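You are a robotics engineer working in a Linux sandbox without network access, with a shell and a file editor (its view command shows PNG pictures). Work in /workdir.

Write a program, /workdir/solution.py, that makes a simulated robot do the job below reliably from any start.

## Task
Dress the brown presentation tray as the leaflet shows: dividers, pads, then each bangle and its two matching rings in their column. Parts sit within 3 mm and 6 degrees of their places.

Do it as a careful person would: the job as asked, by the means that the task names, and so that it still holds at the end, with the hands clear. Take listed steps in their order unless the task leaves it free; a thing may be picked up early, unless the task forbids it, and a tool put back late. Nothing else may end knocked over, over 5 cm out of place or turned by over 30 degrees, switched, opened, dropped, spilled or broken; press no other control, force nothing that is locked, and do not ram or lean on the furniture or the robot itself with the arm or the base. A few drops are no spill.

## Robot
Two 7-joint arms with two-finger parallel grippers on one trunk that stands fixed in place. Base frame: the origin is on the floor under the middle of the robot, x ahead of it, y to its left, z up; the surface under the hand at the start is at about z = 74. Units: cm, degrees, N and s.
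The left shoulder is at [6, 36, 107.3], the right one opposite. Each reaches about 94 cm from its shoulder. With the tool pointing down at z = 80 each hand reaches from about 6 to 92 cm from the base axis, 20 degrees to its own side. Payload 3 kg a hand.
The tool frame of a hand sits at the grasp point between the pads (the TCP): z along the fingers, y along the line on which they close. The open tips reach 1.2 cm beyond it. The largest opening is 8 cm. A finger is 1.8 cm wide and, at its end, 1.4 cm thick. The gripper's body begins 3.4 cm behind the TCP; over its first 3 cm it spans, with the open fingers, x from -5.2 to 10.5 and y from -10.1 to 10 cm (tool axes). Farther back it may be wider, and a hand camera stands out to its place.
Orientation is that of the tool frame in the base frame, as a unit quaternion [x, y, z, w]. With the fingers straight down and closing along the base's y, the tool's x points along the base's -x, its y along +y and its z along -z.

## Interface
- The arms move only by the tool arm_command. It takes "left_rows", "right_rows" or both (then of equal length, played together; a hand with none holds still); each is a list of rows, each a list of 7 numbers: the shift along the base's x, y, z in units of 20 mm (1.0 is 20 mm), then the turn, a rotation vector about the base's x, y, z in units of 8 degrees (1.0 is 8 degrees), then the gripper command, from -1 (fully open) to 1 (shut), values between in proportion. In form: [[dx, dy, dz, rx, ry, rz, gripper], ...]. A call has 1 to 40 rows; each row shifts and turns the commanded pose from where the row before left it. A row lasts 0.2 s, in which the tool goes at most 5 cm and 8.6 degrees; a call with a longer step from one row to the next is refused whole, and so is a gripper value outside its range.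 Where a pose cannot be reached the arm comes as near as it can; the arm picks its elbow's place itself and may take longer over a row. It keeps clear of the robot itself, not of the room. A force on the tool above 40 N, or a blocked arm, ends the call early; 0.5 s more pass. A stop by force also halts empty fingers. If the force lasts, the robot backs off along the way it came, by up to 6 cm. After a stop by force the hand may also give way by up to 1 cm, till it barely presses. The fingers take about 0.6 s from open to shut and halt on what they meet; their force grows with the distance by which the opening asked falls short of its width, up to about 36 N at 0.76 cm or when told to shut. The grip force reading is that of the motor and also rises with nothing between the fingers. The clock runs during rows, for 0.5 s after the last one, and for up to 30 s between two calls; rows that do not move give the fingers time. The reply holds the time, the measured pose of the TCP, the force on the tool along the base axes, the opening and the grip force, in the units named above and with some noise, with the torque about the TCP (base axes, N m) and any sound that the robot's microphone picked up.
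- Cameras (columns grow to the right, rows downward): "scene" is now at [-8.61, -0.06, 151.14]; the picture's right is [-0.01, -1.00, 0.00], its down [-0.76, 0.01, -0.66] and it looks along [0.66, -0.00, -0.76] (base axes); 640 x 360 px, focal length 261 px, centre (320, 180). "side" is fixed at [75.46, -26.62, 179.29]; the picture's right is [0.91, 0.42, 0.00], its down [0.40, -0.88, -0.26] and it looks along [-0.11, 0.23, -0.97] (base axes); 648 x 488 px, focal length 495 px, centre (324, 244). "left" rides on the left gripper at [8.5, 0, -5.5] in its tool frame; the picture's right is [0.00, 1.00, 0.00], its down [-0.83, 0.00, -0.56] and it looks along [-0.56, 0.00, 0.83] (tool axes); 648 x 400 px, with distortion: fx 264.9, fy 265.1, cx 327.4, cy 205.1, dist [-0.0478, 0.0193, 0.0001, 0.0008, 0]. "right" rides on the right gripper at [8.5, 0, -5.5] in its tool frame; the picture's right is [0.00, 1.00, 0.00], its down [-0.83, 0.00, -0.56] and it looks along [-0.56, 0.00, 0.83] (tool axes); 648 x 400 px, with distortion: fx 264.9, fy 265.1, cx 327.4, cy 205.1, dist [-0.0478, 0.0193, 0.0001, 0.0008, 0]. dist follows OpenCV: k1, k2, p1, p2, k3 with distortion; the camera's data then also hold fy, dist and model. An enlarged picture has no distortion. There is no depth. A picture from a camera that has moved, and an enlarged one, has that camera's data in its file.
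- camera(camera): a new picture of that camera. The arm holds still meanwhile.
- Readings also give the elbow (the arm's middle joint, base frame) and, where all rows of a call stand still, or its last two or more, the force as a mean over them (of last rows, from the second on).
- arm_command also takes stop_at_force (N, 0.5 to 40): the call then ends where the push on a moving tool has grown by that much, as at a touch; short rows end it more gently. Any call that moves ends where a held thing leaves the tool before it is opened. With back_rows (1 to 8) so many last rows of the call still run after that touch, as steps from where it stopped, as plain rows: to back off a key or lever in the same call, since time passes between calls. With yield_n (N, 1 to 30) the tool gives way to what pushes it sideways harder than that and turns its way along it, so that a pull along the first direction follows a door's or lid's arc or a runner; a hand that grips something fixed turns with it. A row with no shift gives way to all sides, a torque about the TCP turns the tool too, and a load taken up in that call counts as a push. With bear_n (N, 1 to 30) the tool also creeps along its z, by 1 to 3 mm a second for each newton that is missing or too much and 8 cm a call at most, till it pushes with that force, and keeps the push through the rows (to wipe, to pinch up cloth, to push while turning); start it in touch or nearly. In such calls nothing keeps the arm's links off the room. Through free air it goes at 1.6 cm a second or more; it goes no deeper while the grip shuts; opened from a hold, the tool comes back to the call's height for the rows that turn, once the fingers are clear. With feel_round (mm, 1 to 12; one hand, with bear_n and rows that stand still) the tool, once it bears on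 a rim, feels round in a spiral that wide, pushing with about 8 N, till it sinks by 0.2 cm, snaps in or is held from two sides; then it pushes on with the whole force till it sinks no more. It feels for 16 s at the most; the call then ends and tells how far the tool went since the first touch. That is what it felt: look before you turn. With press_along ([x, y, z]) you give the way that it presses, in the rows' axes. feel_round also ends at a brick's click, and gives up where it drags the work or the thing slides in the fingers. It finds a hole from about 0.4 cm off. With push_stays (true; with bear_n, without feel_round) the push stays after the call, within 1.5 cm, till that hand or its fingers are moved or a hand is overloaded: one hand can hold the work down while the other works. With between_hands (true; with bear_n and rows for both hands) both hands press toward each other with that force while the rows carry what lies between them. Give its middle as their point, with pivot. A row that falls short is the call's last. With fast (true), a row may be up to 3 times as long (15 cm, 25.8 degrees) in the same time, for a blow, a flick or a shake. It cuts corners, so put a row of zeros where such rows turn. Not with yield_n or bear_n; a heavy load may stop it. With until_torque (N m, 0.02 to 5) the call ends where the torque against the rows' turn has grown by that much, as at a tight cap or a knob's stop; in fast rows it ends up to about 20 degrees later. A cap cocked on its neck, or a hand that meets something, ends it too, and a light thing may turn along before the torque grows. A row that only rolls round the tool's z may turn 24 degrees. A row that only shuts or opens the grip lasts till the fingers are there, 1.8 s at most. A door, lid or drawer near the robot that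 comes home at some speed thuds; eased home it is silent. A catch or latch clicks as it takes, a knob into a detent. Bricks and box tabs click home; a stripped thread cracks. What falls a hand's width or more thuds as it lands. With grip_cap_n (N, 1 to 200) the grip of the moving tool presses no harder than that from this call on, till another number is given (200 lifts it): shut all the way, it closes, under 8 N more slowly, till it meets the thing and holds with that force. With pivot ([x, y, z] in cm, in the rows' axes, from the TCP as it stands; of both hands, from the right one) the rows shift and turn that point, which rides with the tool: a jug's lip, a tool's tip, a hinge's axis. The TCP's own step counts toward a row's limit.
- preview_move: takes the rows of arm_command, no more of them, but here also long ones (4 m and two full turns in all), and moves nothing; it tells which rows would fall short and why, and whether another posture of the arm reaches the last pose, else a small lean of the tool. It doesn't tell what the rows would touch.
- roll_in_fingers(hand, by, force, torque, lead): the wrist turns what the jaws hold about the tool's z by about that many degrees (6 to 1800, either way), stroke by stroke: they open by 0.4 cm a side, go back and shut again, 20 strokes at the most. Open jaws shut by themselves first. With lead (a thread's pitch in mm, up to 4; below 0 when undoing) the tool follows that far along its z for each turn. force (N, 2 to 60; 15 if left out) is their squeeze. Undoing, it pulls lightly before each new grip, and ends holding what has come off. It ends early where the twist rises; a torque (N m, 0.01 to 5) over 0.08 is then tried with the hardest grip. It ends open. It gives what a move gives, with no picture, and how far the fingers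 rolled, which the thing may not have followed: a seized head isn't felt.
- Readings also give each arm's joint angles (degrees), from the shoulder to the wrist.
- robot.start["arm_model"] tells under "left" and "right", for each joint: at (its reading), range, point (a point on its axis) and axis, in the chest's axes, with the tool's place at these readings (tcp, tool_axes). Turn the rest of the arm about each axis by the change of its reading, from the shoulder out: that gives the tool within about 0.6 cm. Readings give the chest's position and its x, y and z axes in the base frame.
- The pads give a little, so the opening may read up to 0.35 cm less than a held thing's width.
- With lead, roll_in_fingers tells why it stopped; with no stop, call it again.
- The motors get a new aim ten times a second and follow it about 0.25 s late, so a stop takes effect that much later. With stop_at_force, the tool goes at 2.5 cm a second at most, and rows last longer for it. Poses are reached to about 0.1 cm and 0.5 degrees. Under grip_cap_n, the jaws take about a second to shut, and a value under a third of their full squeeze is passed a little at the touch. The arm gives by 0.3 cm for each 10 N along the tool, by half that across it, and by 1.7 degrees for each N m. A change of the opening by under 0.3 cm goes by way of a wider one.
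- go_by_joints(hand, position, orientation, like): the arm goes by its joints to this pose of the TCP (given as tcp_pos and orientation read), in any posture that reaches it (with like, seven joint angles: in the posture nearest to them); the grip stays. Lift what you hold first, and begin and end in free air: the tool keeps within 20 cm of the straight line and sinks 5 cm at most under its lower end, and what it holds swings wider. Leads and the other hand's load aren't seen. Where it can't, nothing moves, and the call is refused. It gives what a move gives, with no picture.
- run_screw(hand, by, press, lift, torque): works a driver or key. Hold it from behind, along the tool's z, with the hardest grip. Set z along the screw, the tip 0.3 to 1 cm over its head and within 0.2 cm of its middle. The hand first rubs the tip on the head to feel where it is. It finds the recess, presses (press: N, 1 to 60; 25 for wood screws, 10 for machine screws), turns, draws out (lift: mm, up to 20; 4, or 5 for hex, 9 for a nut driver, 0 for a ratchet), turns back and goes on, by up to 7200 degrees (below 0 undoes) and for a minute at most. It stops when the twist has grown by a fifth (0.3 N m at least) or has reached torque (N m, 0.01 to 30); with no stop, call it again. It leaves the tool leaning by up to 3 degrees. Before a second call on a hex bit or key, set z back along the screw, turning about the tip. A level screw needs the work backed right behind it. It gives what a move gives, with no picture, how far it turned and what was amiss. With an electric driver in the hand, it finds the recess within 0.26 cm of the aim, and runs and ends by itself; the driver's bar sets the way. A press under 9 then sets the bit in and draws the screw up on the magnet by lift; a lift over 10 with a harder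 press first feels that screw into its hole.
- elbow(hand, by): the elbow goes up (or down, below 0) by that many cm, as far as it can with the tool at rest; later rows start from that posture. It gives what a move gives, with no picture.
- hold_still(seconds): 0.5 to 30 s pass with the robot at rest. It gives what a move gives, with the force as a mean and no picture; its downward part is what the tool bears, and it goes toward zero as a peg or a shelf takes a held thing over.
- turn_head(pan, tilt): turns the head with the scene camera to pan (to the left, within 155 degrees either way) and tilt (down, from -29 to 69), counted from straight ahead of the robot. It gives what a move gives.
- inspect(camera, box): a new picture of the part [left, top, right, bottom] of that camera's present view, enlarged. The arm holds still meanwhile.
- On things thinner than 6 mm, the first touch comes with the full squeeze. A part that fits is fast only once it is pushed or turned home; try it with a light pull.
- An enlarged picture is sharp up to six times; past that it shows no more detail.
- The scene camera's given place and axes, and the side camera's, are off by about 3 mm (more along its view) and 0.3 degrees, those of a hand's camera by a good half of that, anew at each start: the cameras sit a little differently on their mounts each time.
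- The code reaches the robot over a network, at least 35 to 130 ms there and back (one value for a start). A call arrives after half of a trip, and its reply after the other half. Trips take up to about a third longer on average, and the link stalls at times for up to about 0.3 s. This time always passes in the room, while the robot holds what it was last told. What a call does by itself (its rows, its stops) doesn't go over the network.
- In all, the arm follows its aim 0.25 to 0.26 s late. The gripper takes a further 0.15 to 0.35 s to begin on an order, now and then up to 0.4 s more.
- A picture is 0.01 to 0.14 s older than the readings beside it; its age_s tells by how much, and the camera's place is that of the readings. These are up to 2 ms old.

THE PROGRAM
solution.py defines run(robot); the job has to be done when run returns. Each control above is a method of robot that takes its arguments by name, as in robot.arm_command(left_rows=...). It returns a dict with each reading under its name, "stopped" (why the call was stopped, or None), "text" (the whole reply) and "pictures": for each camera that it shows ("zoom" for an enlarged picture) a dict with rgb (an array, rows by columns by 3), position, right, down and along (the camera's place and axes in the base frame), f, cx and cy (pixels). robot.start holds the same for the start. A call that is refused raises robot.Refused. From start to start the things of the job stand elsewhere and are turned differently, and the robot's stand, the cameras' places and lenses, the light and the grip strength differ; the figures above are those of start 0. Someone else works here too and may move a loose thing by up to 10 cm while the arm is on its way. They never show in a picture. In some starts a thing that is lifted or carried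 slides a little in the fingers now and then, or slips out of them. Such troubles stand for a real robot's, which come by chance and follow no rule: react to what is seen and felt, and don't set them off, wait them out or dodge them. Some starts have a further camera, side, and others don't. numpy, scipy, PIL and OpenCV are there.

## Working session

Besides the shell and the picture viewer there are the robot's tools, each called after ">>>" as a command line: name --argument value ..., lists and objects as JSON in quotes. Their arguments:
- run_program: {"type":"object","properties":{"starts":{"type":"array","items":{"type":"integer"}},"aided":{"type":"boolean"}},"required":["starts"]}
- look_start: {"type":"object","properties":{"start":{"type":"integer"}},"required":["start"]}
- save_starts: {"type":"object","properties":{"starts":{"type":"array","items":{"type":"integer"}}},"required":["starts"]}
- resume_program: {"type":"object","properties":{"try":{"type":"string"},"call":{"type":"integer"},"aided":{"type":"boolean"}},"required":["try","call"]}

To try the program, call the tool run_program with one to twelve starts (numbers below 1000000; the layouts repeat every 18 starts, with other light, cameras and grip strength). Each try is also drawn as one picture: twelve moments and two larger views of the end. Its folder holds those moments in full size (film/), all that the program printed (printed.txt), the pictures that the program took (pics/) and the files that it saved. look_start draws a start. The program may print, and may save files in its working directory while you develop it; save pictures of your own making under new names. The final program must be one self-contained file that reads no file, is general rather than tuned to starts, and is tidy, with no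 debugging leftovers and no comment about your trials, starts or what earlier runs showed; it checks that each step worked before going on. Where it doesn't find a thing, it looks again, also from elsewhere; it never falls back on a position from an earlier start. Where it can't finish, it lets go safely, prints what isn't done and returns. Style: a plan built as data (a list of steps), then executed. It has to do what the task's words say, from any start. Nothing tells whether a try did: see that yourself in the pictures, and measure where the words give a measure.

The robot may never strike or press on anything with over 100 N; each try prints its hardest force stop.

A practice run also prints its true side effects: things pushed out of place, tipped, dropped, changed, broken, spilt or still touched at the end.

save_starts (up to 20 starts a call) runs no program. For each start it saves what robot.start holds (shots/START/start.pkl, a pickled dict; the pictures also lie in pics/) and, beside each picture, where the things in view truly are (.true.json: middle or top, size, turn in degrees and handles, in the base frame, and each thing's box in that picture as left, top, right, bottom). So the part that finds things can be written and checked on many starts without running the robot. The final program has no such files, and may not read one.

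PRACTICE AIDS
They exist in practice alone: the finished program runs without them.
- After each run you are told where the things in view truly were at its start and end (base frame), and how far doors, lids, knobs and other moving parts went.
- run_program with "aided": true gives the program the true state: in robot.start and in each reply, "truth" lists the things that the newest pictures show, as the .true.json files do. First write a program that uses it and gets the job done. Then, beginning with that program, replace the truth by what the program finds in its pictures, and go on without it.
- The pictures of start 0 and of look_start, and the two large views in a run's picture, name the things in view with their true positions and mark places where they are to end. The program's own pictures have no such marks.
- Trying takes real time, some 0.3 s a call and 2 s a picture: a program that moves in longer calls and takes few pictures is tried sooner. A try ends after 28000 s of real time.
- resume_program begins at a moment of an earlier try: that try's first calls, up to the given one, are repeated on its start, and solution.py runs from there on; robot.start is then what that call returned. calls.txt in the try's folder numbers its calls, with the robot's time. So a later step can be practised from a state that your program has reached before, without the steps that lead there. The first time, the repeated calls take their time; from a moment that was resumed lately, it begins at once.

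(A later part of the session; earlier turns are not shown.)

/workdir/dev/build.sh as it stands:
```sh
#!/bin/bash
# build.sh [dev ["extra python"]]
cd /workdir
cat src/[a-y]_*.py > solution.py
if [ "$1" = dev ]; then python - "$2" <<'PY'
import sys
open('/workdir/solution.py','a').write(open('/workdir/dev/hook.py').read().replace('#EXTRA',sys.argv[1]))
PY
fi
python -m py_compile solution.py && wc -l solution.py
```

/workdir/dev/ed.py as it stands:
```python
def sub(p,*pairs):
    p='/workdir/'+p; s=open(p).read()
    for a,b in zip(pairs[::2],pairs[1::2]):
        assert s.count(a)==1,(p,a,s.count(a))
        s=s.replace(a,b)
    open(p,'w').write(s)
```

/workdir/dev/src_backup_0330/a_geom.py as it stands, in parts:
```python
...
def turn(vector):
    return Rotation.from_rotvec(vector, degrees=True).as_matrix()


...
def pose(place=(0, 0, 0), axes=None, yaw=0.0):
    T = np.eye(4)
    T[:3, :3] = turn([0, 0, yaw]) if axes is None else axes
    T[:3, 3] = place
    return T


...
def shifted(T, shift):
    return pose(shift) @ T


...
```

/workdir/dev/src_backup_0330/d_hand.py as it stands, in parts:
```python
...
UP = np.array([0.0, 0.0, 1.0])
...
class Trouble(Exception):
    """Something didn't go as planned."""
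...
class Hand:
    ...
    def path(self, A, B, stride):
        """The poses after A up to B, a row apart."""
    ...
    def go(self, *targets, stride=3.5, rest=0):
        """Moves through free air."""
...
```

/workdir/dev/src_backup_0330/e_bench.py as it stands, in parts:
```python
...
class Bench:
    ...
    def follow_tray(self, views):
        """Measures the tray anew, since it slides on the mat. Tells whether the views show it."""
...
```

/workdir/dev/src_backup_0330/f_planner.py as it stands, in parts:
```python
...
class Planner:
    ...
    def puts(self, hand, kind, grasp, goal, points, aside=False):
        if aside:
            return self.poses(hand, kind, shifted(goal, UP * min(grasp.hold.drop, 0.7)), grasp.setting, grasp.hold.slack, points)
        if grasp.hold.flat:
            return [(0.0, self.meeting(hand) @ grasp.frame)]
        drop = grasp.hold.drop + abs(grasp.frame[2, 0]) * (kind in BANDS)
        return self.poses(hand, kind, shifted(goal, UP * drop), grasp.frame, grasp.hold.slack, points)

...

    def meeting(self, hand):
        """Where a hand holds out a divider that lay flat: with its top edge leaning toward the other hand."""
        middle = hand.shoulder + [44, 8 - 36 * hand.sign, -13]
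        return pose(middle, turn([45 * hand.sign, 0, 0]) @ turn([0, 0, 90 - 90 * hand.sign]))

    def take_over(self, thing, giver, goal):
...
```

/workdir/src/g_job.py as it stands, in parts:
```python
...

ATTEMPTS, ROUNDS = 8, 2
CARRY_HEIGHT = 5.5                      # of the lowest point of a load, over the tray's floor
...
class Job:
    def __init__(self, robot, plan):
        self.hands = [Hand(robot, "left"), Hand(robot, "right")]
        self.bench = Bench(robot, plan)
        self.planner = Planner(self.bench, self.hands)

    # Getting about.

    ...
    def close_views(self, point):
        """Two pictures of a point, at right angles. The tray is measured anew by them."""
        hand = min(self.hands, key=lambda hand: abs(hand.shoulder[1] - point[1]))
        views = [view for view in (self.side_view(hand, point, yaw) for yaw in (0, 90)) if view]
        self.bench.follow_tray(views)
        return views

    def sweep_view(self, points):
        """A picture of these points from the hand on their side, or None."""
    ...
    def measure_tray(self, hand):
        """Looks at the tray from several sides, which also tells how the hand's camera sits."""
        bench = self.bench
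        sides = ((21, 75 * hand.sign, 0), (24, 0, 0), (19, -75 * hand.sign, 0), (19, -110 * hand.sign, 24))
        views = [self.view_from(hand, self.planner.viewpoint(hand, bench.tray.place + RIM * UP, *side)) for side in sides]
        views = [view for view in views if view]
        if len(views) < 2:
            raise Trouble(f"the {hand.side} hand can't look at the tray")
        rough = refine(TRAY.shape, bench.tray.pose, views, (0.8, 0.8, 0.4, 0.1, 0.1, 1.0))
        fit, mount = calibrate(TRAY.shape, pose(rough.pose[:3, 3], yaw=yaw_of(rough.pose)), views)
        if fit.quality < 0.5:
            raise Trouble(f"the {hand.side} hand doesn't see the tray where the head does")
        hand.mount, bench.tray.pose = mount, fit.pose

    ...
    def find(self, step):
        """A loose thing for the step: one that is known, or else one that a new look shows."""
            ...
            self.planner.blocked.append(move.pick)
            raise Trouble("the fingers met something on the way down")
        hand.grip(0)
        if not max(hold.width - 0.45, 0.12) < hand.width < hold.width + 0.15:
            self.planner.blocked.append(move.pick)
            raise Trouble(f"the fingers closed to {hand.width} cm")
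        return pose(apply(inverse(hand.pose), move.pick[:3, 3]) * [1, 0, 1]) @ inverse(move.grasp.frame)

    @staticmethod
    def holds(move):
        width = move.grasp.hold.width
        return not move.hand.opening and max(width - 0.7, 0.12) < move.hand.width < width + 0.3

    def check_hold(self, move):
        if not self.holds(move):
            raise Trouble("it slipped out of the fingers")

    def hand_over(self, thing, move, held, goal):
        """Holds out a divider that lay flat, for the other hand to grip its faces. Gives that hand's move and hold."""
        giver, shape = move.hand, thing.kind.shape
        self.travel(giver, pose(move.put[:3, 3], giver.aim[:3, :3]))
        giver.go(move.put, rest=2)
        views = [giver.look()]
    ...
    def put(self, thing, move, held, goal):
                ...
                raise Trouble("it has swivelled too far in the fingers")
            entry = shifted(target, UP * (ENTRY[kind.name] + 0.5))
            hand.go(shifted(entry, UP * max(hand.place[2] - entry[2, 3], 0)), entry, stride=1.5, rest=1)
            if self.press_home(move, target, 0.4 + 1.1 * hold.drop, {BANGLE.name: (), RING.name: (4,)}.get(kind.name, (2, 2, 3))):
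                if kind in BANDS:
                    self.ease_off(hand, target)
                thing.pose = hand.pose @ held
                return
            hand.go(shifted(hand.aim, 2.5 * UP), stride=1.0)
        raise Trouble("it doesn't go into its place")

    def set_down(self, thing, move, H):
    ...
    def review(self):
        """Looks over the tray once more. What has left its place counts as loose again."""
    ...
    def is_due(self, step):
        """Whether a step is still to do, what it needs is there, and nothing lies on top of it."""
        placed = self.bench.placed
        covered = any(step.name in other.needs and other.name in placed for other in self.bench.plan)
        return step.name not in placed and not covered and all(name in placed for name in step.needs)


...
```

View /workdir/runs/018_start109/film.png

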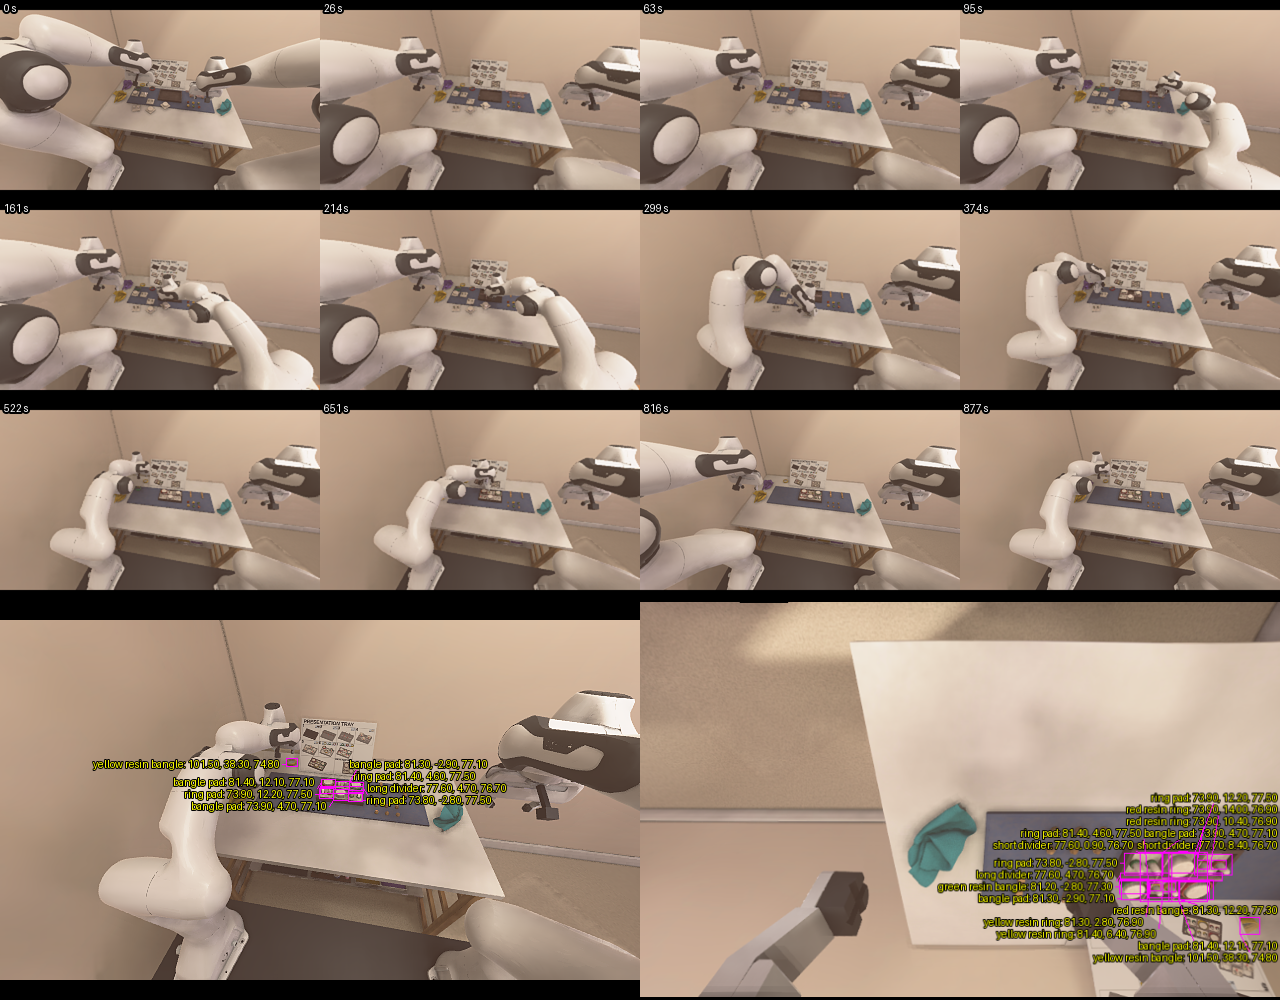

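```bash
cd /workdir && python - <<'E'
import sys; sys.path.insert(0,'dev')
from ed import sub
sub('src/f_planner.py', '''    def meeting(self, hand):
        """Where a hand holds out a divider that lay flat: with its top edge leaning toward the other hand."""
        middle = hand.shoulder + [44, 8 - 36 * hand.sign, -13]
        return pose(middle, turn([45 * hand.sign, 0, 0]) @ turn([0, 0, 90 - 90 * hand.sign]))
''', '''    @staticmethod
    def meeting(hand, grasp):
        """Where a hand holds out a divider that lay flat: its top edge toward the other hand, and askew to spare the wrists."""
        middle = hand.shoulder + [44, 8 - 36 * hand.sign, -13]
        H = pose(axes=turn([45 * hand.sign, 0, 0]) @ turn([0, 0, 90 - 90 * hand.sign])) @ grasp.frame
        return pose(middle, yaw=30 * hand.sign * np.sign(H[0, 3])) @ H
''', 'return [(0.0, self.meeting(hand) @ grasp.frame)]', 'return [(0.0, self.meeting(hand, grasp))]')
sub('src/g_job.py', '''        self.planner = Planner(self.bench, self.hands)
''', '''        self.planner = Planner(self.bench, self.hands)
        self.jammed = False             # whether something has stuck in the tray since it was last looked over
''', '''            hand.go(shifted(hand.aim, 2.5 * UP), stride=1.0)
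        raise Trouble("it doesn't go into its place")
''', '''            self.jammed = True
            hand.go(shifted(hand.aim, 2.5 * UP), stride=1.0)
        raise Trouble("it doesn't go into its place")
''', '''        bench.follow_tray(views)
        for step in bench.plan:
''', '''        bench.follow_tray(views)
        self.jammed = False
        for step in bench.plan:
''', '''        bench = self.bench
        thing = self.find(step)
''', '''        bench = self.bench
        if self.jammed:
            self.review()
        if not self.is_due(step):
            return
        thing = self.find(step)
''', 'ATTEMPTS, ROUNDS = 8, 2', 'ATTEMPTS, ROUNDS = 6, 3')
E
cat src/c_vision.py
```

```text
# ------------------------------------------------------------------ pictures

def tones(rgb):
    """log(red / green), log(green / blue) and log(green) of each pixel."""
    red, green, blue = np.moveaxis(np.log(np.asarray(rgb, np.float32) + 10), -1, 0)
    return np.stack([red - green, green - blue, green], -1)


def white_of(picture):
    """A camera's colour cast, from the bright part of a wide picture."""
    pixels = np.asarray(picture["rgb"])[::4, ::4].reshape(-1, 3)
    pixels = tones(pixels[pixels.max(1) <= max(250, np.median(pixels.max(1)))])
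    return np.median(pixels[pixels[:, 2] >= np.percentile(pixels[:, 2], 85)], 0) * [1, 1, 0]


class View:
    """A picture with its camera and its edges. mount corrects the camera's given place."""

    def __init__(self, picture, mount, white, camera="scene"):
        self.white, self.camera = white, camera
        self.rgb = np.asarray(picture["rgb"], np.uint8)
        self.height, self.width = self.rgb.shape[:2]
        self.lens = np.array([[picture["f"], 0, picture["cx"] - 0.5],
                              [0, picture.get("fy", picture["f"]), picture["cy"] - 0.5], [0, 0, 1]], float)
        if picture.get("dist") is not None:
            maps = cv2.initUndistortRectifyMap(self.lens, np.array(picture["dist"], float), None, self.lens,
                                               (self.width, self.height), cv2.CV_32FC1)
            self.rgb = cv2.remap(self.rgb, *maps, cv2.INTER_LANCZOS4, borderMode=cv2.BORDER_REPLICATE)
        self.tones = tones(cv2.GaussianBlur(self.rgb, (0, 0), 0.6)) - white
        axes = np.array([picture["right"], picture["down"], picture["along"]], float).T
        self.given = pose(picture["position"], Rotation.from_matrix(axes).as_matrix())
        self.pose = nudged(self.given, mount)
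        self.covered = np.zeros((self.height, self.width), np.uint8)
        image = cv2.GaussianBlur(np.log(self.rgb.astype(np.float32) + 50), (0, 0), 0.8)
        gx, gy = cv2.Scharr(image, -1, 1, 0) / 32, cv2.Scharr(image, -1, 0, 1) / 32
        self.tensor = np.dstack([(gx * gx).sum(2), (gx * gy).sum(2), (gy * gy).sum(2)])
        self.faint = max(4 * float(np.median(self.tensor[..., 0] + self.tensor[..., 2])), 0.012 ** 2)
        self.maps = {}

    @property
    def eye(self):
        return self.pose[:3, 3]

    def rays(self, vectors):
        """Homogeneous pixels."""
        return vectors @ (self.pose[:3, :3] @ self.lens.T)

    def project(self, points):
        rays = self.rays(points - self.eye)
        return rays[..., :2] / np.maximum(rays[..., 2:], 0.1)

    def pixel_size(self, point):
        return max(float((point - self.eye) @ self.pose[:3, 2]), 1.0) / self.lens[0, 0]

    def shows(self, pixels, border=3):
        u, v = np.round(pixels[..., 0]).astype(int), np.round(pixels[..., 1]).astype(int)
        inside = (u >= border) & (u < self.width - border) & (v >= border) & (v < self.height - border)
        return inside & (self.covered[np.clip(v, 0, self.height - 1), np.clip(u, 0, self.width - 1)] == 0)

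    def hull(self, points):
        return cv2.convexHull(np.clip(self.project(points), -9999, 9999).astype(np.int32))

    def cover(self, points):
        cv2.fillConvexPoly(self.covered, self.hull(points), 1)

    def enlarged(self, robot, points):
        """A new, enlarged picture of these points, from a camera that hasn't moved since this one."""
        pixels = self.project(points)
        low = np.clip(pixels.min(0) - 3, 0, [self.width - 24, self.height - 24])
        high = np.clip(pixels.max(0) + 3, low + 24, [self.width, self.height])
        reply = robot.inspect(camera=self.camera, box=[int(v) for v in (*low, *high)])
        return View(reply["pictures"]["zoom"], difference(self.given, self.pose), self.white, self.camera)

    def tinted(self, colour):
        (a, b), (c, d), _ = TINTS[colour]
        return (self.tones[..., 0] > a) & (self.tones[..., 0] < b) & (self.tones[..., 1] > c) & (self.tones[..., 1] < d)

    def sample(self, image, points, blockers=()):
        """The image's values at those of the points that are in sight."""
        pixels = self.project(points)
        seen = self.shows(pixels)
        for other in blockers:
            seen &= ~other.hides(points, self.eye)
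        u, v = np.round(pixels[seen]).astype(int).T
        return image[v, u]

    @staticmethod
    def energy(tensor, normal_x, normal_y):
        """The squared contrast across an edge, and the same less that along the edge."""
        across = tensor[..., 0] * normal_x ** 2 + 2 * tensor[..., 1] * normal_x * normal_y + tensor[..., 2] * normal_y ** 2
        return across, np.maximum(across - 3 * (tensor[..., 0] + tensor[..., 2] - across), 0)

    def edge_maps(self, slack):
        """For twelve directions, one under the other: how well an edge runs that way within slack pixels."""
        if slack not in self.maps:
            disc = cv2.getStructuringElement(cv2.MORPH_ELLIPSE, (2 * slack + 1, 2 * slack + 1))
            maps = []
            for angle in np.arange(12) * np.pi / 12:
                energy = self.energy(self.tensor, np.float32(np.cos(angle)), np.float32(np.sin(angle)))[1]
                strength = cv2.blur(energy / (energy + np.float32(4 * self.faint)), (3, 3))
                strength = cv2.GaussianBlur(cv2.dilate(strength, disc), (0, 0), 0.5 + slack / 2)
                maps.append(strength - 0.5 * cv2.GaussianBlur(strength, (0, 0), 4 + 3 * slack))
            maps = np.array(maps)
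            maps[:, self.covered > 0] = maps[:, 0] = maps[:, -1] = maps[:, :, 0] = maps[:, :, -1] = 0.1
            self.maps[slack] = maps.reshape(-1, self.width)
        return self.maps[slack]

    def edges_near(self, pixels, normals, reach, keep=5):
        """The offsets and strengths of the best edges along each normal."""
        t = np.arange(-np.ceil(reach) - 1, np.ceil(reach) + 1.1, 0.5)
        q = (pixels[:, None] + t[:, None] * normals[:, None]).astype(np.float32)
        tensor = sum(cv2.remap(self.tensor, q[..., 0] - np.float32(s * normals[:, 1:]), q[..., 1] + np.float32(s * normals[:, :1]),
                               cv2.INTER_CUBIC, borderMode=cv2.BORDER_REPLICATE) for s in (-1, 0, 1)) / 3
        across, energy = self.energy(tensor, normals[:, :1], normals[:, 1:])
        g = np.sqrt(np.maximum(across, 1e-12))
        before, at, after = g[:, :-2], g[:, 1:-1], g[:, 2:]
        strength = energy / (energy + self.faint) * np.sqrt(g / cv2.dilate(g, np.ones((1, 17))))
        strength = strength[:, 1:-1] * ((at > before) & (at >= after) & self.shows(q[:, 1:-1], 1))
        offset = t[1:-1] + 0.25 * np.clip((before - after) / np.minimum(before - 2 * at + after, -1e-9), -2, 2)
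        best = np.argsort(-strength, 1)[:, :keep]
        return np.take_along_axis(offset, best, 1), np.take_along_axis(strength, best, 1)

    def outline(self, shape, T, count, blockers=()):
        """The shape's visible edge points: in its own axes, as pixels, and their normals there."""
        local, along = shape.outline(apply(inverse(T), self.eye), count)
        points = apply(T, local)
        seen = (points - self.eye) @ self.pose[:3, 2] > 1
        for other in blockers:
            seen &= ~other.hides(points, self.eye)
        pixels = self.project(points[seen])
        tangent = unit(self.project(apply(T, local + 1e-3 * along)[seen]) - pixels)
        return local[seen], pixels, tangent[:, ::-1] * [-1, 1]


def agreement(shape, view, axes, places, step, blockers):
    """How well the outline of a shape that is turned so lies on edges, at each of some places near each other."""
    middle, rays = places.mean(0), view.rays(places - view.eye).astype(np.float32)
    local, _, normals = view.outline(shape, pose(middle, axes), 64, blockers)
    if len(local) < 8:
        return np.zeros(len(places))
    maps = view.edge_maps(int(np.clip(round(0.45 * step / view.pixel_size(middle)), 1, 9)))
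    way = np.round(np.arctan2(normals[:, 1], normals[:, 0]) * 12 / np.pi).astype(int) % 12
    u, v, depth = (np.add.outer(a, b) for a, b in zip(rays.T, view.rays(local @ axes.T).T.astype(np.float32)))
    depth = np.maximum(depth, np.float32(0.1))
    v = np.clip(v / depth, 0, view.height - 1) + (way * view.height).astype(np.float32)
    return cv2.remap(maps, u / depth, v, cv2.INTER_NEAREST, borderMode=cv2.BORDER_REPLICATE).mean(1)


def search(shape, views, turns, places, step, blockers=(), best=1, apart=2.0):
    """The best poses among all the turns at all the places."""
    places = places[views[0].shows(views[0].project(places), -40)]
    if not len(places):
        return []
    size = min(np.linalg.norm(places.mean(0) - views[0].eye) * 0.3, 100 * step)
    cells = np.unique(((places[:, :2] - places[:, :2].min(0)) // size).astype(int) @ [1000, 1], return_inverse=True)[1]
    scores, which = np.zeros(len(places)), np.zeros(len(places), int)
    for cell in range(cells.max() + 1):
        members = np.flatnonzero(cells == cell)
        for k, axes in enumerate(turns):
            score = sum(agreement(shape, view, axes, places[members], step, blockers) for view in views)
            better = score > scores[members]
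            scores[members[better]], which[members[better]] = score[better], k
    found = []
    while len(found) < best and scores.max() > 0:
        k = int(scores.argmax())
        found.append(pose(places[k], turns[which[k]]))
        scores[np.linalg.norm(places - places[k], axis=1) < apart] = 0
    return found


# quality: the share of the visible edges that the pictures show; seen: the share of them in view
Fit = namedtuple("Fit", "pose quality seen")
Evidence = namedtuple("Evidence", "slope offset strength noise weight")
CREDIBLE, OUTLINE_POINTS = 0.38, 260


def gather(shape, T, frame, view, spread, blockers):
    """Edges near the outline, and how the outline moves with a nudge of a frame in T (and of the camera)."""
    local, pixels, normals = view.outline(shape, T, OUTLINE_POINTS, blockers)
    shown = view.shows(pixels)
    if shown.sum() < 10:
        return None
    local, pixels, normals = local[shown], pixels[shown], normals[shown]
    moved = [nudged(T @ frame, step) @ inverse(frame) for step in 1e-3 * np.eye(6)]
    if len(spread) > 6:
        moved += [view.pose @ inverse(nudged(view.pose, step)) @ T for step in 1e-3 * np.eye(6)]
    slope = np.stack([((view.project(apply(M, local)) - pixels) * normals).sum(1) * 1e3 for M in moved], 1)
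    if shape.high[1] < 0.2 and abs(unit(apply(inverse(T), view.eye))[1]) < 0.25:
        slope[:, [0, 2, 4]] = 0         # a plate seen edge-on shows only where its plane is
    if shape.high.max() < 1.5:          # a small, shiny thing's size doesn't tell how far away it is
        sight = unit(view.eye - T[:3, 3]) @ (T @ frame)[:3, :3]
        slope[:, :3] -= np.outer(slope[:, :3] @ sight, sight)
    noise = float(np.hypot(0.45, 0.014 / view.pixel_size(apply(T, local.mean(0)))))
    reach = np.clip(2 * np.percentile(np.linalg.norm(slope * spread, axis=1), 90) + 3 * noise, 3, 40)
    offset, strength = view.edges_near(pixels, normals, reach)
    return Evidence(slope, offset, strength, np.full(len(local), noise), np.full(len(local), 50.0 / OUTLINE_POINTS))


def settle(evidence, centre, doubt, spread, starts):
    """The step that lays the outline best on the edges, under a prior (centre, doubt)."""
    slope, offset, strength, noise, weight = (np.concatenate(part) for part in zip(*evidence))
    steps = np.random.default_rng(0).normal(size=(starts, len(centre))) * spread
    steps[0] = 0
    width = max(0.5 * np.median(np.linalg.norm(slope * spread, axis=1) / noise), 1.0)
    pairs = (slope[:, :, None] * slope[:, None]).reshape(len(slope), -1)
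    for blur in [*np.geomspace(min(width, 8.0), 1.0, 6), 1.0, 1.0]:
        moved = steps @ slope.T
        match, target = np.zeros_like(moved), np.zeros_like(moved)
        for at, strong in zip(offset.T, strength.T):
            value = strong * np.exp(-0.25 * np.minimum(np.square((moved - at) / (blur * noise), dtype=np.float32), 60))
            match, target = np.maximum(match, value), np.where(value > match, at, target)
        pull = match * weight / (blur * noise) ** 2
        stiffness = (pull @ pairs).reshape(len(steps), len(centre), -1) + np.diag(doubt ** -2.0)
        steps = np.linalg.solve(stiffness, ((pull * target) @ slope + centre / doubt ** 2)[..., None])[..., 0]
    score = match @ weight - 0.25 * (((steps - centre) / doubt) ** 2).sum(1)
    best = int(score.argmax())
    return steps[best], float(match[best].mean())


def refine(shape, start, views, doubt, blockers=(), frame=np.eye(4)):
    """The pose that fits the views best. doubt: how far it may be from start, along and about the frame's axes."""
    doubt = np.array(doubt, float)
    T, quality, seen = start, 0.0, 0.0
    for share, starts in ((1.0, 60), (0.35, 20), (0.05, 1)):
        evidence = [e for e in (gather(shape, T, frame, view, doubt * share, blockers) for view in views) if e]
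        if not evidence:
            return Fit(T, 0.0, 0.0)
        step, quality = settle(evidence, difference(T @ frame, start @ frame), doubt, doubt * share, starts)
        T, seen = nudged(T @ frame, step) @ inverse(frame), max(len(e.noise) for e in evidence) / OUTLINE_POINTS
    return Fit(T, quality, seen)


def refine_at_rest(shape, start, views, doubt, blockers):
    """The same for a thing that lies level, unless leaning fits clearly better."""
    if tilt_of(start) > 40:
        return refine(shape, start, views, doubt, blockers)
    level = refine(shape, pose(start[:3, 3], yaw=yaw_of(start)), views, (*doubt[:3], 0.4, 0.4, doubt[5]), blockers)
    if tilt_of(start) < 5 and not 0.15 < level.quality < 0.72:
        return level
    leaning = max((refine(shape, T, views, doubt, blockers) for T in (start, level.pose)), key=lambda fit: fit.quality)
    return leaning if leaning.quality > level.quality + 0.05 else level


def calibrate(shape, start, views):
    """The pose of a thing at rest, and the camera's mount, from views taken at several poses."""
    T, mount, quality = start, np.zeros(6), 0.0
    doubt = np.array([1, 1, 1, 0.15, 0.15, 3, 0.2, 0.2, 0.2, 0.2, 0.2, 0.2])
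    spread = np.array([0.15, 0.15, 0.15, 0.1, 0.1, 0.3, 0.15, 0.15, 0.15, 0.15, 0.15, 0.15])
    for share, starts in ((1.0, 40), (0.5, 20), (0.1, 1), (0.05, 1)):
        for view in views:
            view.pose = nudged(view.given, mount)
        evidence = [e for e in (gather(shape, T, np.eye(4), view, spread * share, ()) for view in views) if e]
        if not evidence:
            break
        step, quality = settle(evidence, np.r_[difference(T, start), -mount], doubt, spread * share, starts)
        T, mount = nudged(T, step[:6]), mount + step[6:]
    return Fit(T, quality, 1.0), mount


def colour_of(thing, view, blockers):
    """The colour that the thing shows, or "" where its surface doesn't look as it should."""
    kind, skin = thing.kind, thing.kind.shape.skin
    radius = np.hypot(skin[:, 0], skin[:, 1])
    points = apply(thing.pose, skin)
    facing = ~thing.hides(points, view.eye, -0.03)
    if kind in PADS and abs(unit(view.eye - thing.place) @ thing.pose[:3, 2]) > 0.4:
        blank = (skin[:, 2] > 3.1) & (radius < 1.9) if kind is BANGLE_PAD else (skin[:, 2] < 0.1) & (radius < 2.9)
        contrast = view.sample(view.tensor, points[blank & facing], blockers) @ [1, 0, 1]
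        if len(contrast) > 20 and np.percentile(contrast, 90) > max(2 * view.faint, (0.45 * view.pixel_size(thing.place)) ** 2):
            return ""
    points = points[facing & (radius > radius.min() + 0.1) if kind in BANDS else facing]
    shares = {}
    for colour in kind.colours:
        mask = view.tinted(colour)
        inside = view.sample(mask, points, blockers)
        shares[colour] = inside.sum() / max(len(inside), 8) / TINTS[colour][2] * (1.7 if kind is BANGLE else 1)
        if kind in BANDS:
            around = apply(thing.pose, Lathe.spun((radius.max() + 0.7, 0), np.arange(0, 6.2, 0.2)))
            shares[colour] *= view.sample(mask, around, [thing]).sum() < 12
    colour = max(shares, key=shares.get)
    return colour if shares[colour] > 1 else ""


def turns_of(kind, any_way):
    """How a thing may lie, in groups, each with what it adds to its height: as usual, or any way that it can come to rest."""
    step = 4 if kind in DIVIDERS else 8

    def all_round(*rolls):
        return [turn([0, 0, angle]) @ turn(roll) for roll in rolls for angle in range(0, 360, step)]

    level = [turn([0, 0, angle]) for angle in np.arange(0, kind.period or 1, step)]
    if not any_way:
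        return [(level, 0)]
    if kind in DIVIDERS:
        return [(level, 0), (all_round([30, 0, 0], [60, 0, 0]), 0), (all_round([90, 0, 0]), 0)]
    tilts, ways = ((25, 50, 90), 30) if kind in BANDS else ((20,), 60)
    leans = [turn(turn([0, 0, way]) @ [tilt, 0, 0]) for tilt in tilts for way in range(0, 360, ways)]
    tipped = [(all_round([113, 0, 0]), 3), (all_round([0, 135, 0]), 3)] if kind is RING_PAD else []
    return [(level, 0), ([lean @ axes for lean in leans for axes in level], 0), *tipped]


def recognise(kind, T, view, blockers, doubt):
    """The thing that the view shows near T, or None."""
    fit = refine_at_rest(kind.shape, T, [view], doubt, blockers)
    thing = Thing(kind, fit.pose, quality=fit.quality * min(1.0, fit.seen / 0.5))
    if thing.quality > CREDIBLE - 0.08 * (kind in BANDS) and not any(clash(thing, other) for other in blockers):
        thing.colour = colour_of(thing, view, blockers)
    return thing if thing.colour and not is_echo(thing, view, blockers) else None


def is_echo(seen, view, blockers):
    """Whether a sighting would hide a known thing of its colour that shows better than it does."""
    return any(refine(other.kind.shape, other.pose, [view], (0.2, 0.2, 0.1, 1, 1, 1),
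                      [thing for thing in blockers if thing is not other]).quality > seen.quality
               for other in blockers if other.colour == seen.colour and seen.hides(other.points, view.eye).mean() > 0.3)


def spot(kind, view, places, step, blockers, count, any_way=False, height_doubt=0.8):
    """The things of a kind that the view shows at any of the places."""
    size = float(kind.shape.high[:2].max())
    reach = int(min(size, 3.5 if kind in BANDS else 1.5) / view.pixel_size(places.mean(0))) + 1
    tinted = np.any([view.tinted(colour) for colour in kind.colours], 0).astype(np.uint8)
    near = cv2.dilate(cv2.medianBlur(tinted, 3), np.ones((2 * reach + 1, 2 * reach + 1), np.uint8))
    places = places[view.shows(view.project(places))]
    places = places[view.sample(near, places) > 0]
    for other in blockers:
        if other.kind is LEAFLET:
            places = places[~other.hides(places, view.eye, 0.5 * min(size, 3.5))]
    lean = 3 if kind in DIVIDERS and not any_way else 8
    found = [recognise(kind, T, view, blockers, (0.6, 0.6, height_doubt, lean, lean, 4))
             for turns, lift in turns_of(kind, any_way)
             for T in search(kind.shape, [view], turns, places + [0, 0, lift], step, blockers, count, min(size, 2.0))]
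    return [thing for thing in found if thing]


def triangulate(divider, views, blockers):
    """The best fit of a divider that may have come to rest on other things, sloping and rolled any way."""
    shape, yaw = divider.kind.shape, np.degrees(np.arctan2(divider.pose[1, 0], divider.pose[0, 0]))
    turns = [turn([0, 0, yaw + flip + swing]) @ turn([0, pitch, 0]) @ turn([roll, 0, 0])
             for flip, swing, pitch, roll in grid((0, 180), span(-9, 9, 3), span(-15, 15, 3), span(0, 120, 30))]
    places = divider.place + grid(span(-3.5, 3.5, 0.5), span(-3.5, 3.5, 0.5), span(-2, 4, 0.5))
    starts = [divider.pose, *search(shape, views, turns, places, 0.6, blockers, 5, 1.0)]
    return max((refine(shape, T, views, (0.4, 0.4, 0.4, 12, 2, 2), blockers) for T in starts), key=lambda fit: fit.quality)


def stains(thing, view, places, others):
    """The few places at which a thing's colour shows most, apart from the other things that have it."""
    mask = view.tinted(thing.colour).astype(np.float32)
    for other in others:
        if other.colour == thing.colour or other.kind is LEAFLET:
            cv2.fillConvexPoly(mask, view.hull(apply(other.pose, 1.15 * other.kind.shape.skin)), 0)
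    size = int(2 * thing.kind.shape.high[0] / view.pixel_size(thing.place)) + 1
    places = places[view.shows(view.project(places))]
    shares = view.sample(cv2.blur(mask, (size, size)), places)
    for _ in range(3):
        if shares.max(initial=0) > 0.06:
            place = places[shares.argmax()]
            shares[np.linalg.norm(places - place, axis=1) < 3] = 0
            yield place


def clash(a, b):
    """Whether a sighting claims the room of another thing."""
    if np.linalg.norm(a.place - b.place) > 35:
        return False
    if a.kind is b.kind is RING:
        return np.linalg.norm(a.place - b.place) < 1.6
    if b.kind is LEAFLET:
        return b.holds(a.points).any()
    if b.kind is TRAY:
        return a.kind in DIVIDERS and b.holds(a.points, 0.5).mean() > 0.45 and tilt_of(a.pose) < 45
    if a.kind in BANDS and b.kind in PADS or b.kind in BANDS and a.kind in PADS:
        band, pad = (a, b) if a.kind in BANDS else (b, a)
        return pad.holds(band.points, -0.35).mean() > 0.25
    margin = 0.5 if a.kind in DIVIDERS and b.kind in DIVIDERS else 0.1
    return max(a.holds(b.points, margin).mean(), b.holds(a.points, margin).mean()) > 0.15
```

```bash
cd /workdir && dev/build.sh dev 'DEV["troubles"]=14'; ls runs/018_start109/film; cat dev/stats.py
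```

```text
2018 solution.py
00_0s.png
01_26s.png
02_63s.png
03_95s.png
04_161s.png
05_214s.png
06_299s.png
07_374s.png
08_522s.png
09_651s.png
10_816s.png
11_877s.png
import re,sys,glob,numpy as np
np.set_printoptions(precision=2,suppress=True,linewidth=160)
D={}
for pat in sys.argv[1:]:
  for f in sorted(glob.glob(f'/workdir/runs/{pat}*/log.txt')):
    for l in open(f):
        m=re.match(r'\[\d+ \d+s\]   in_place (.*) (True|False) \[(.*?)\] q (\S+)(?: TRUE \[(.*)\])?',l)
        if m:
            k=m[1].split()[-1] if 'pad' not in m[1] else ' '.join(m[1].split()[-2:])
            e=np.array(m[3].split(),float); t=np.array(m[5].split(),float) if m[5] else np.full(3,np.nan)
            D.setdefault(k,[]).append((np.hypot(*e[:2]),np.hypot(*t[:2]) if np.hypot(*t[:2])<1 else np.nan,float(m[4]),m[2]=='True',abs(e[5])))
for k,v in D.items():
    v=np.array(v); print(k.ljust(11),len(v),'est',np.percentile(v[:,0],[50,90,100]),'true',np.nanpercentile(v[:,1],[50,90,100]),'q',np.percentile(v[:,2],[0,10,50]),'ok',v[:,3].mean().round(2),'yaw',v[:,4].max())
```

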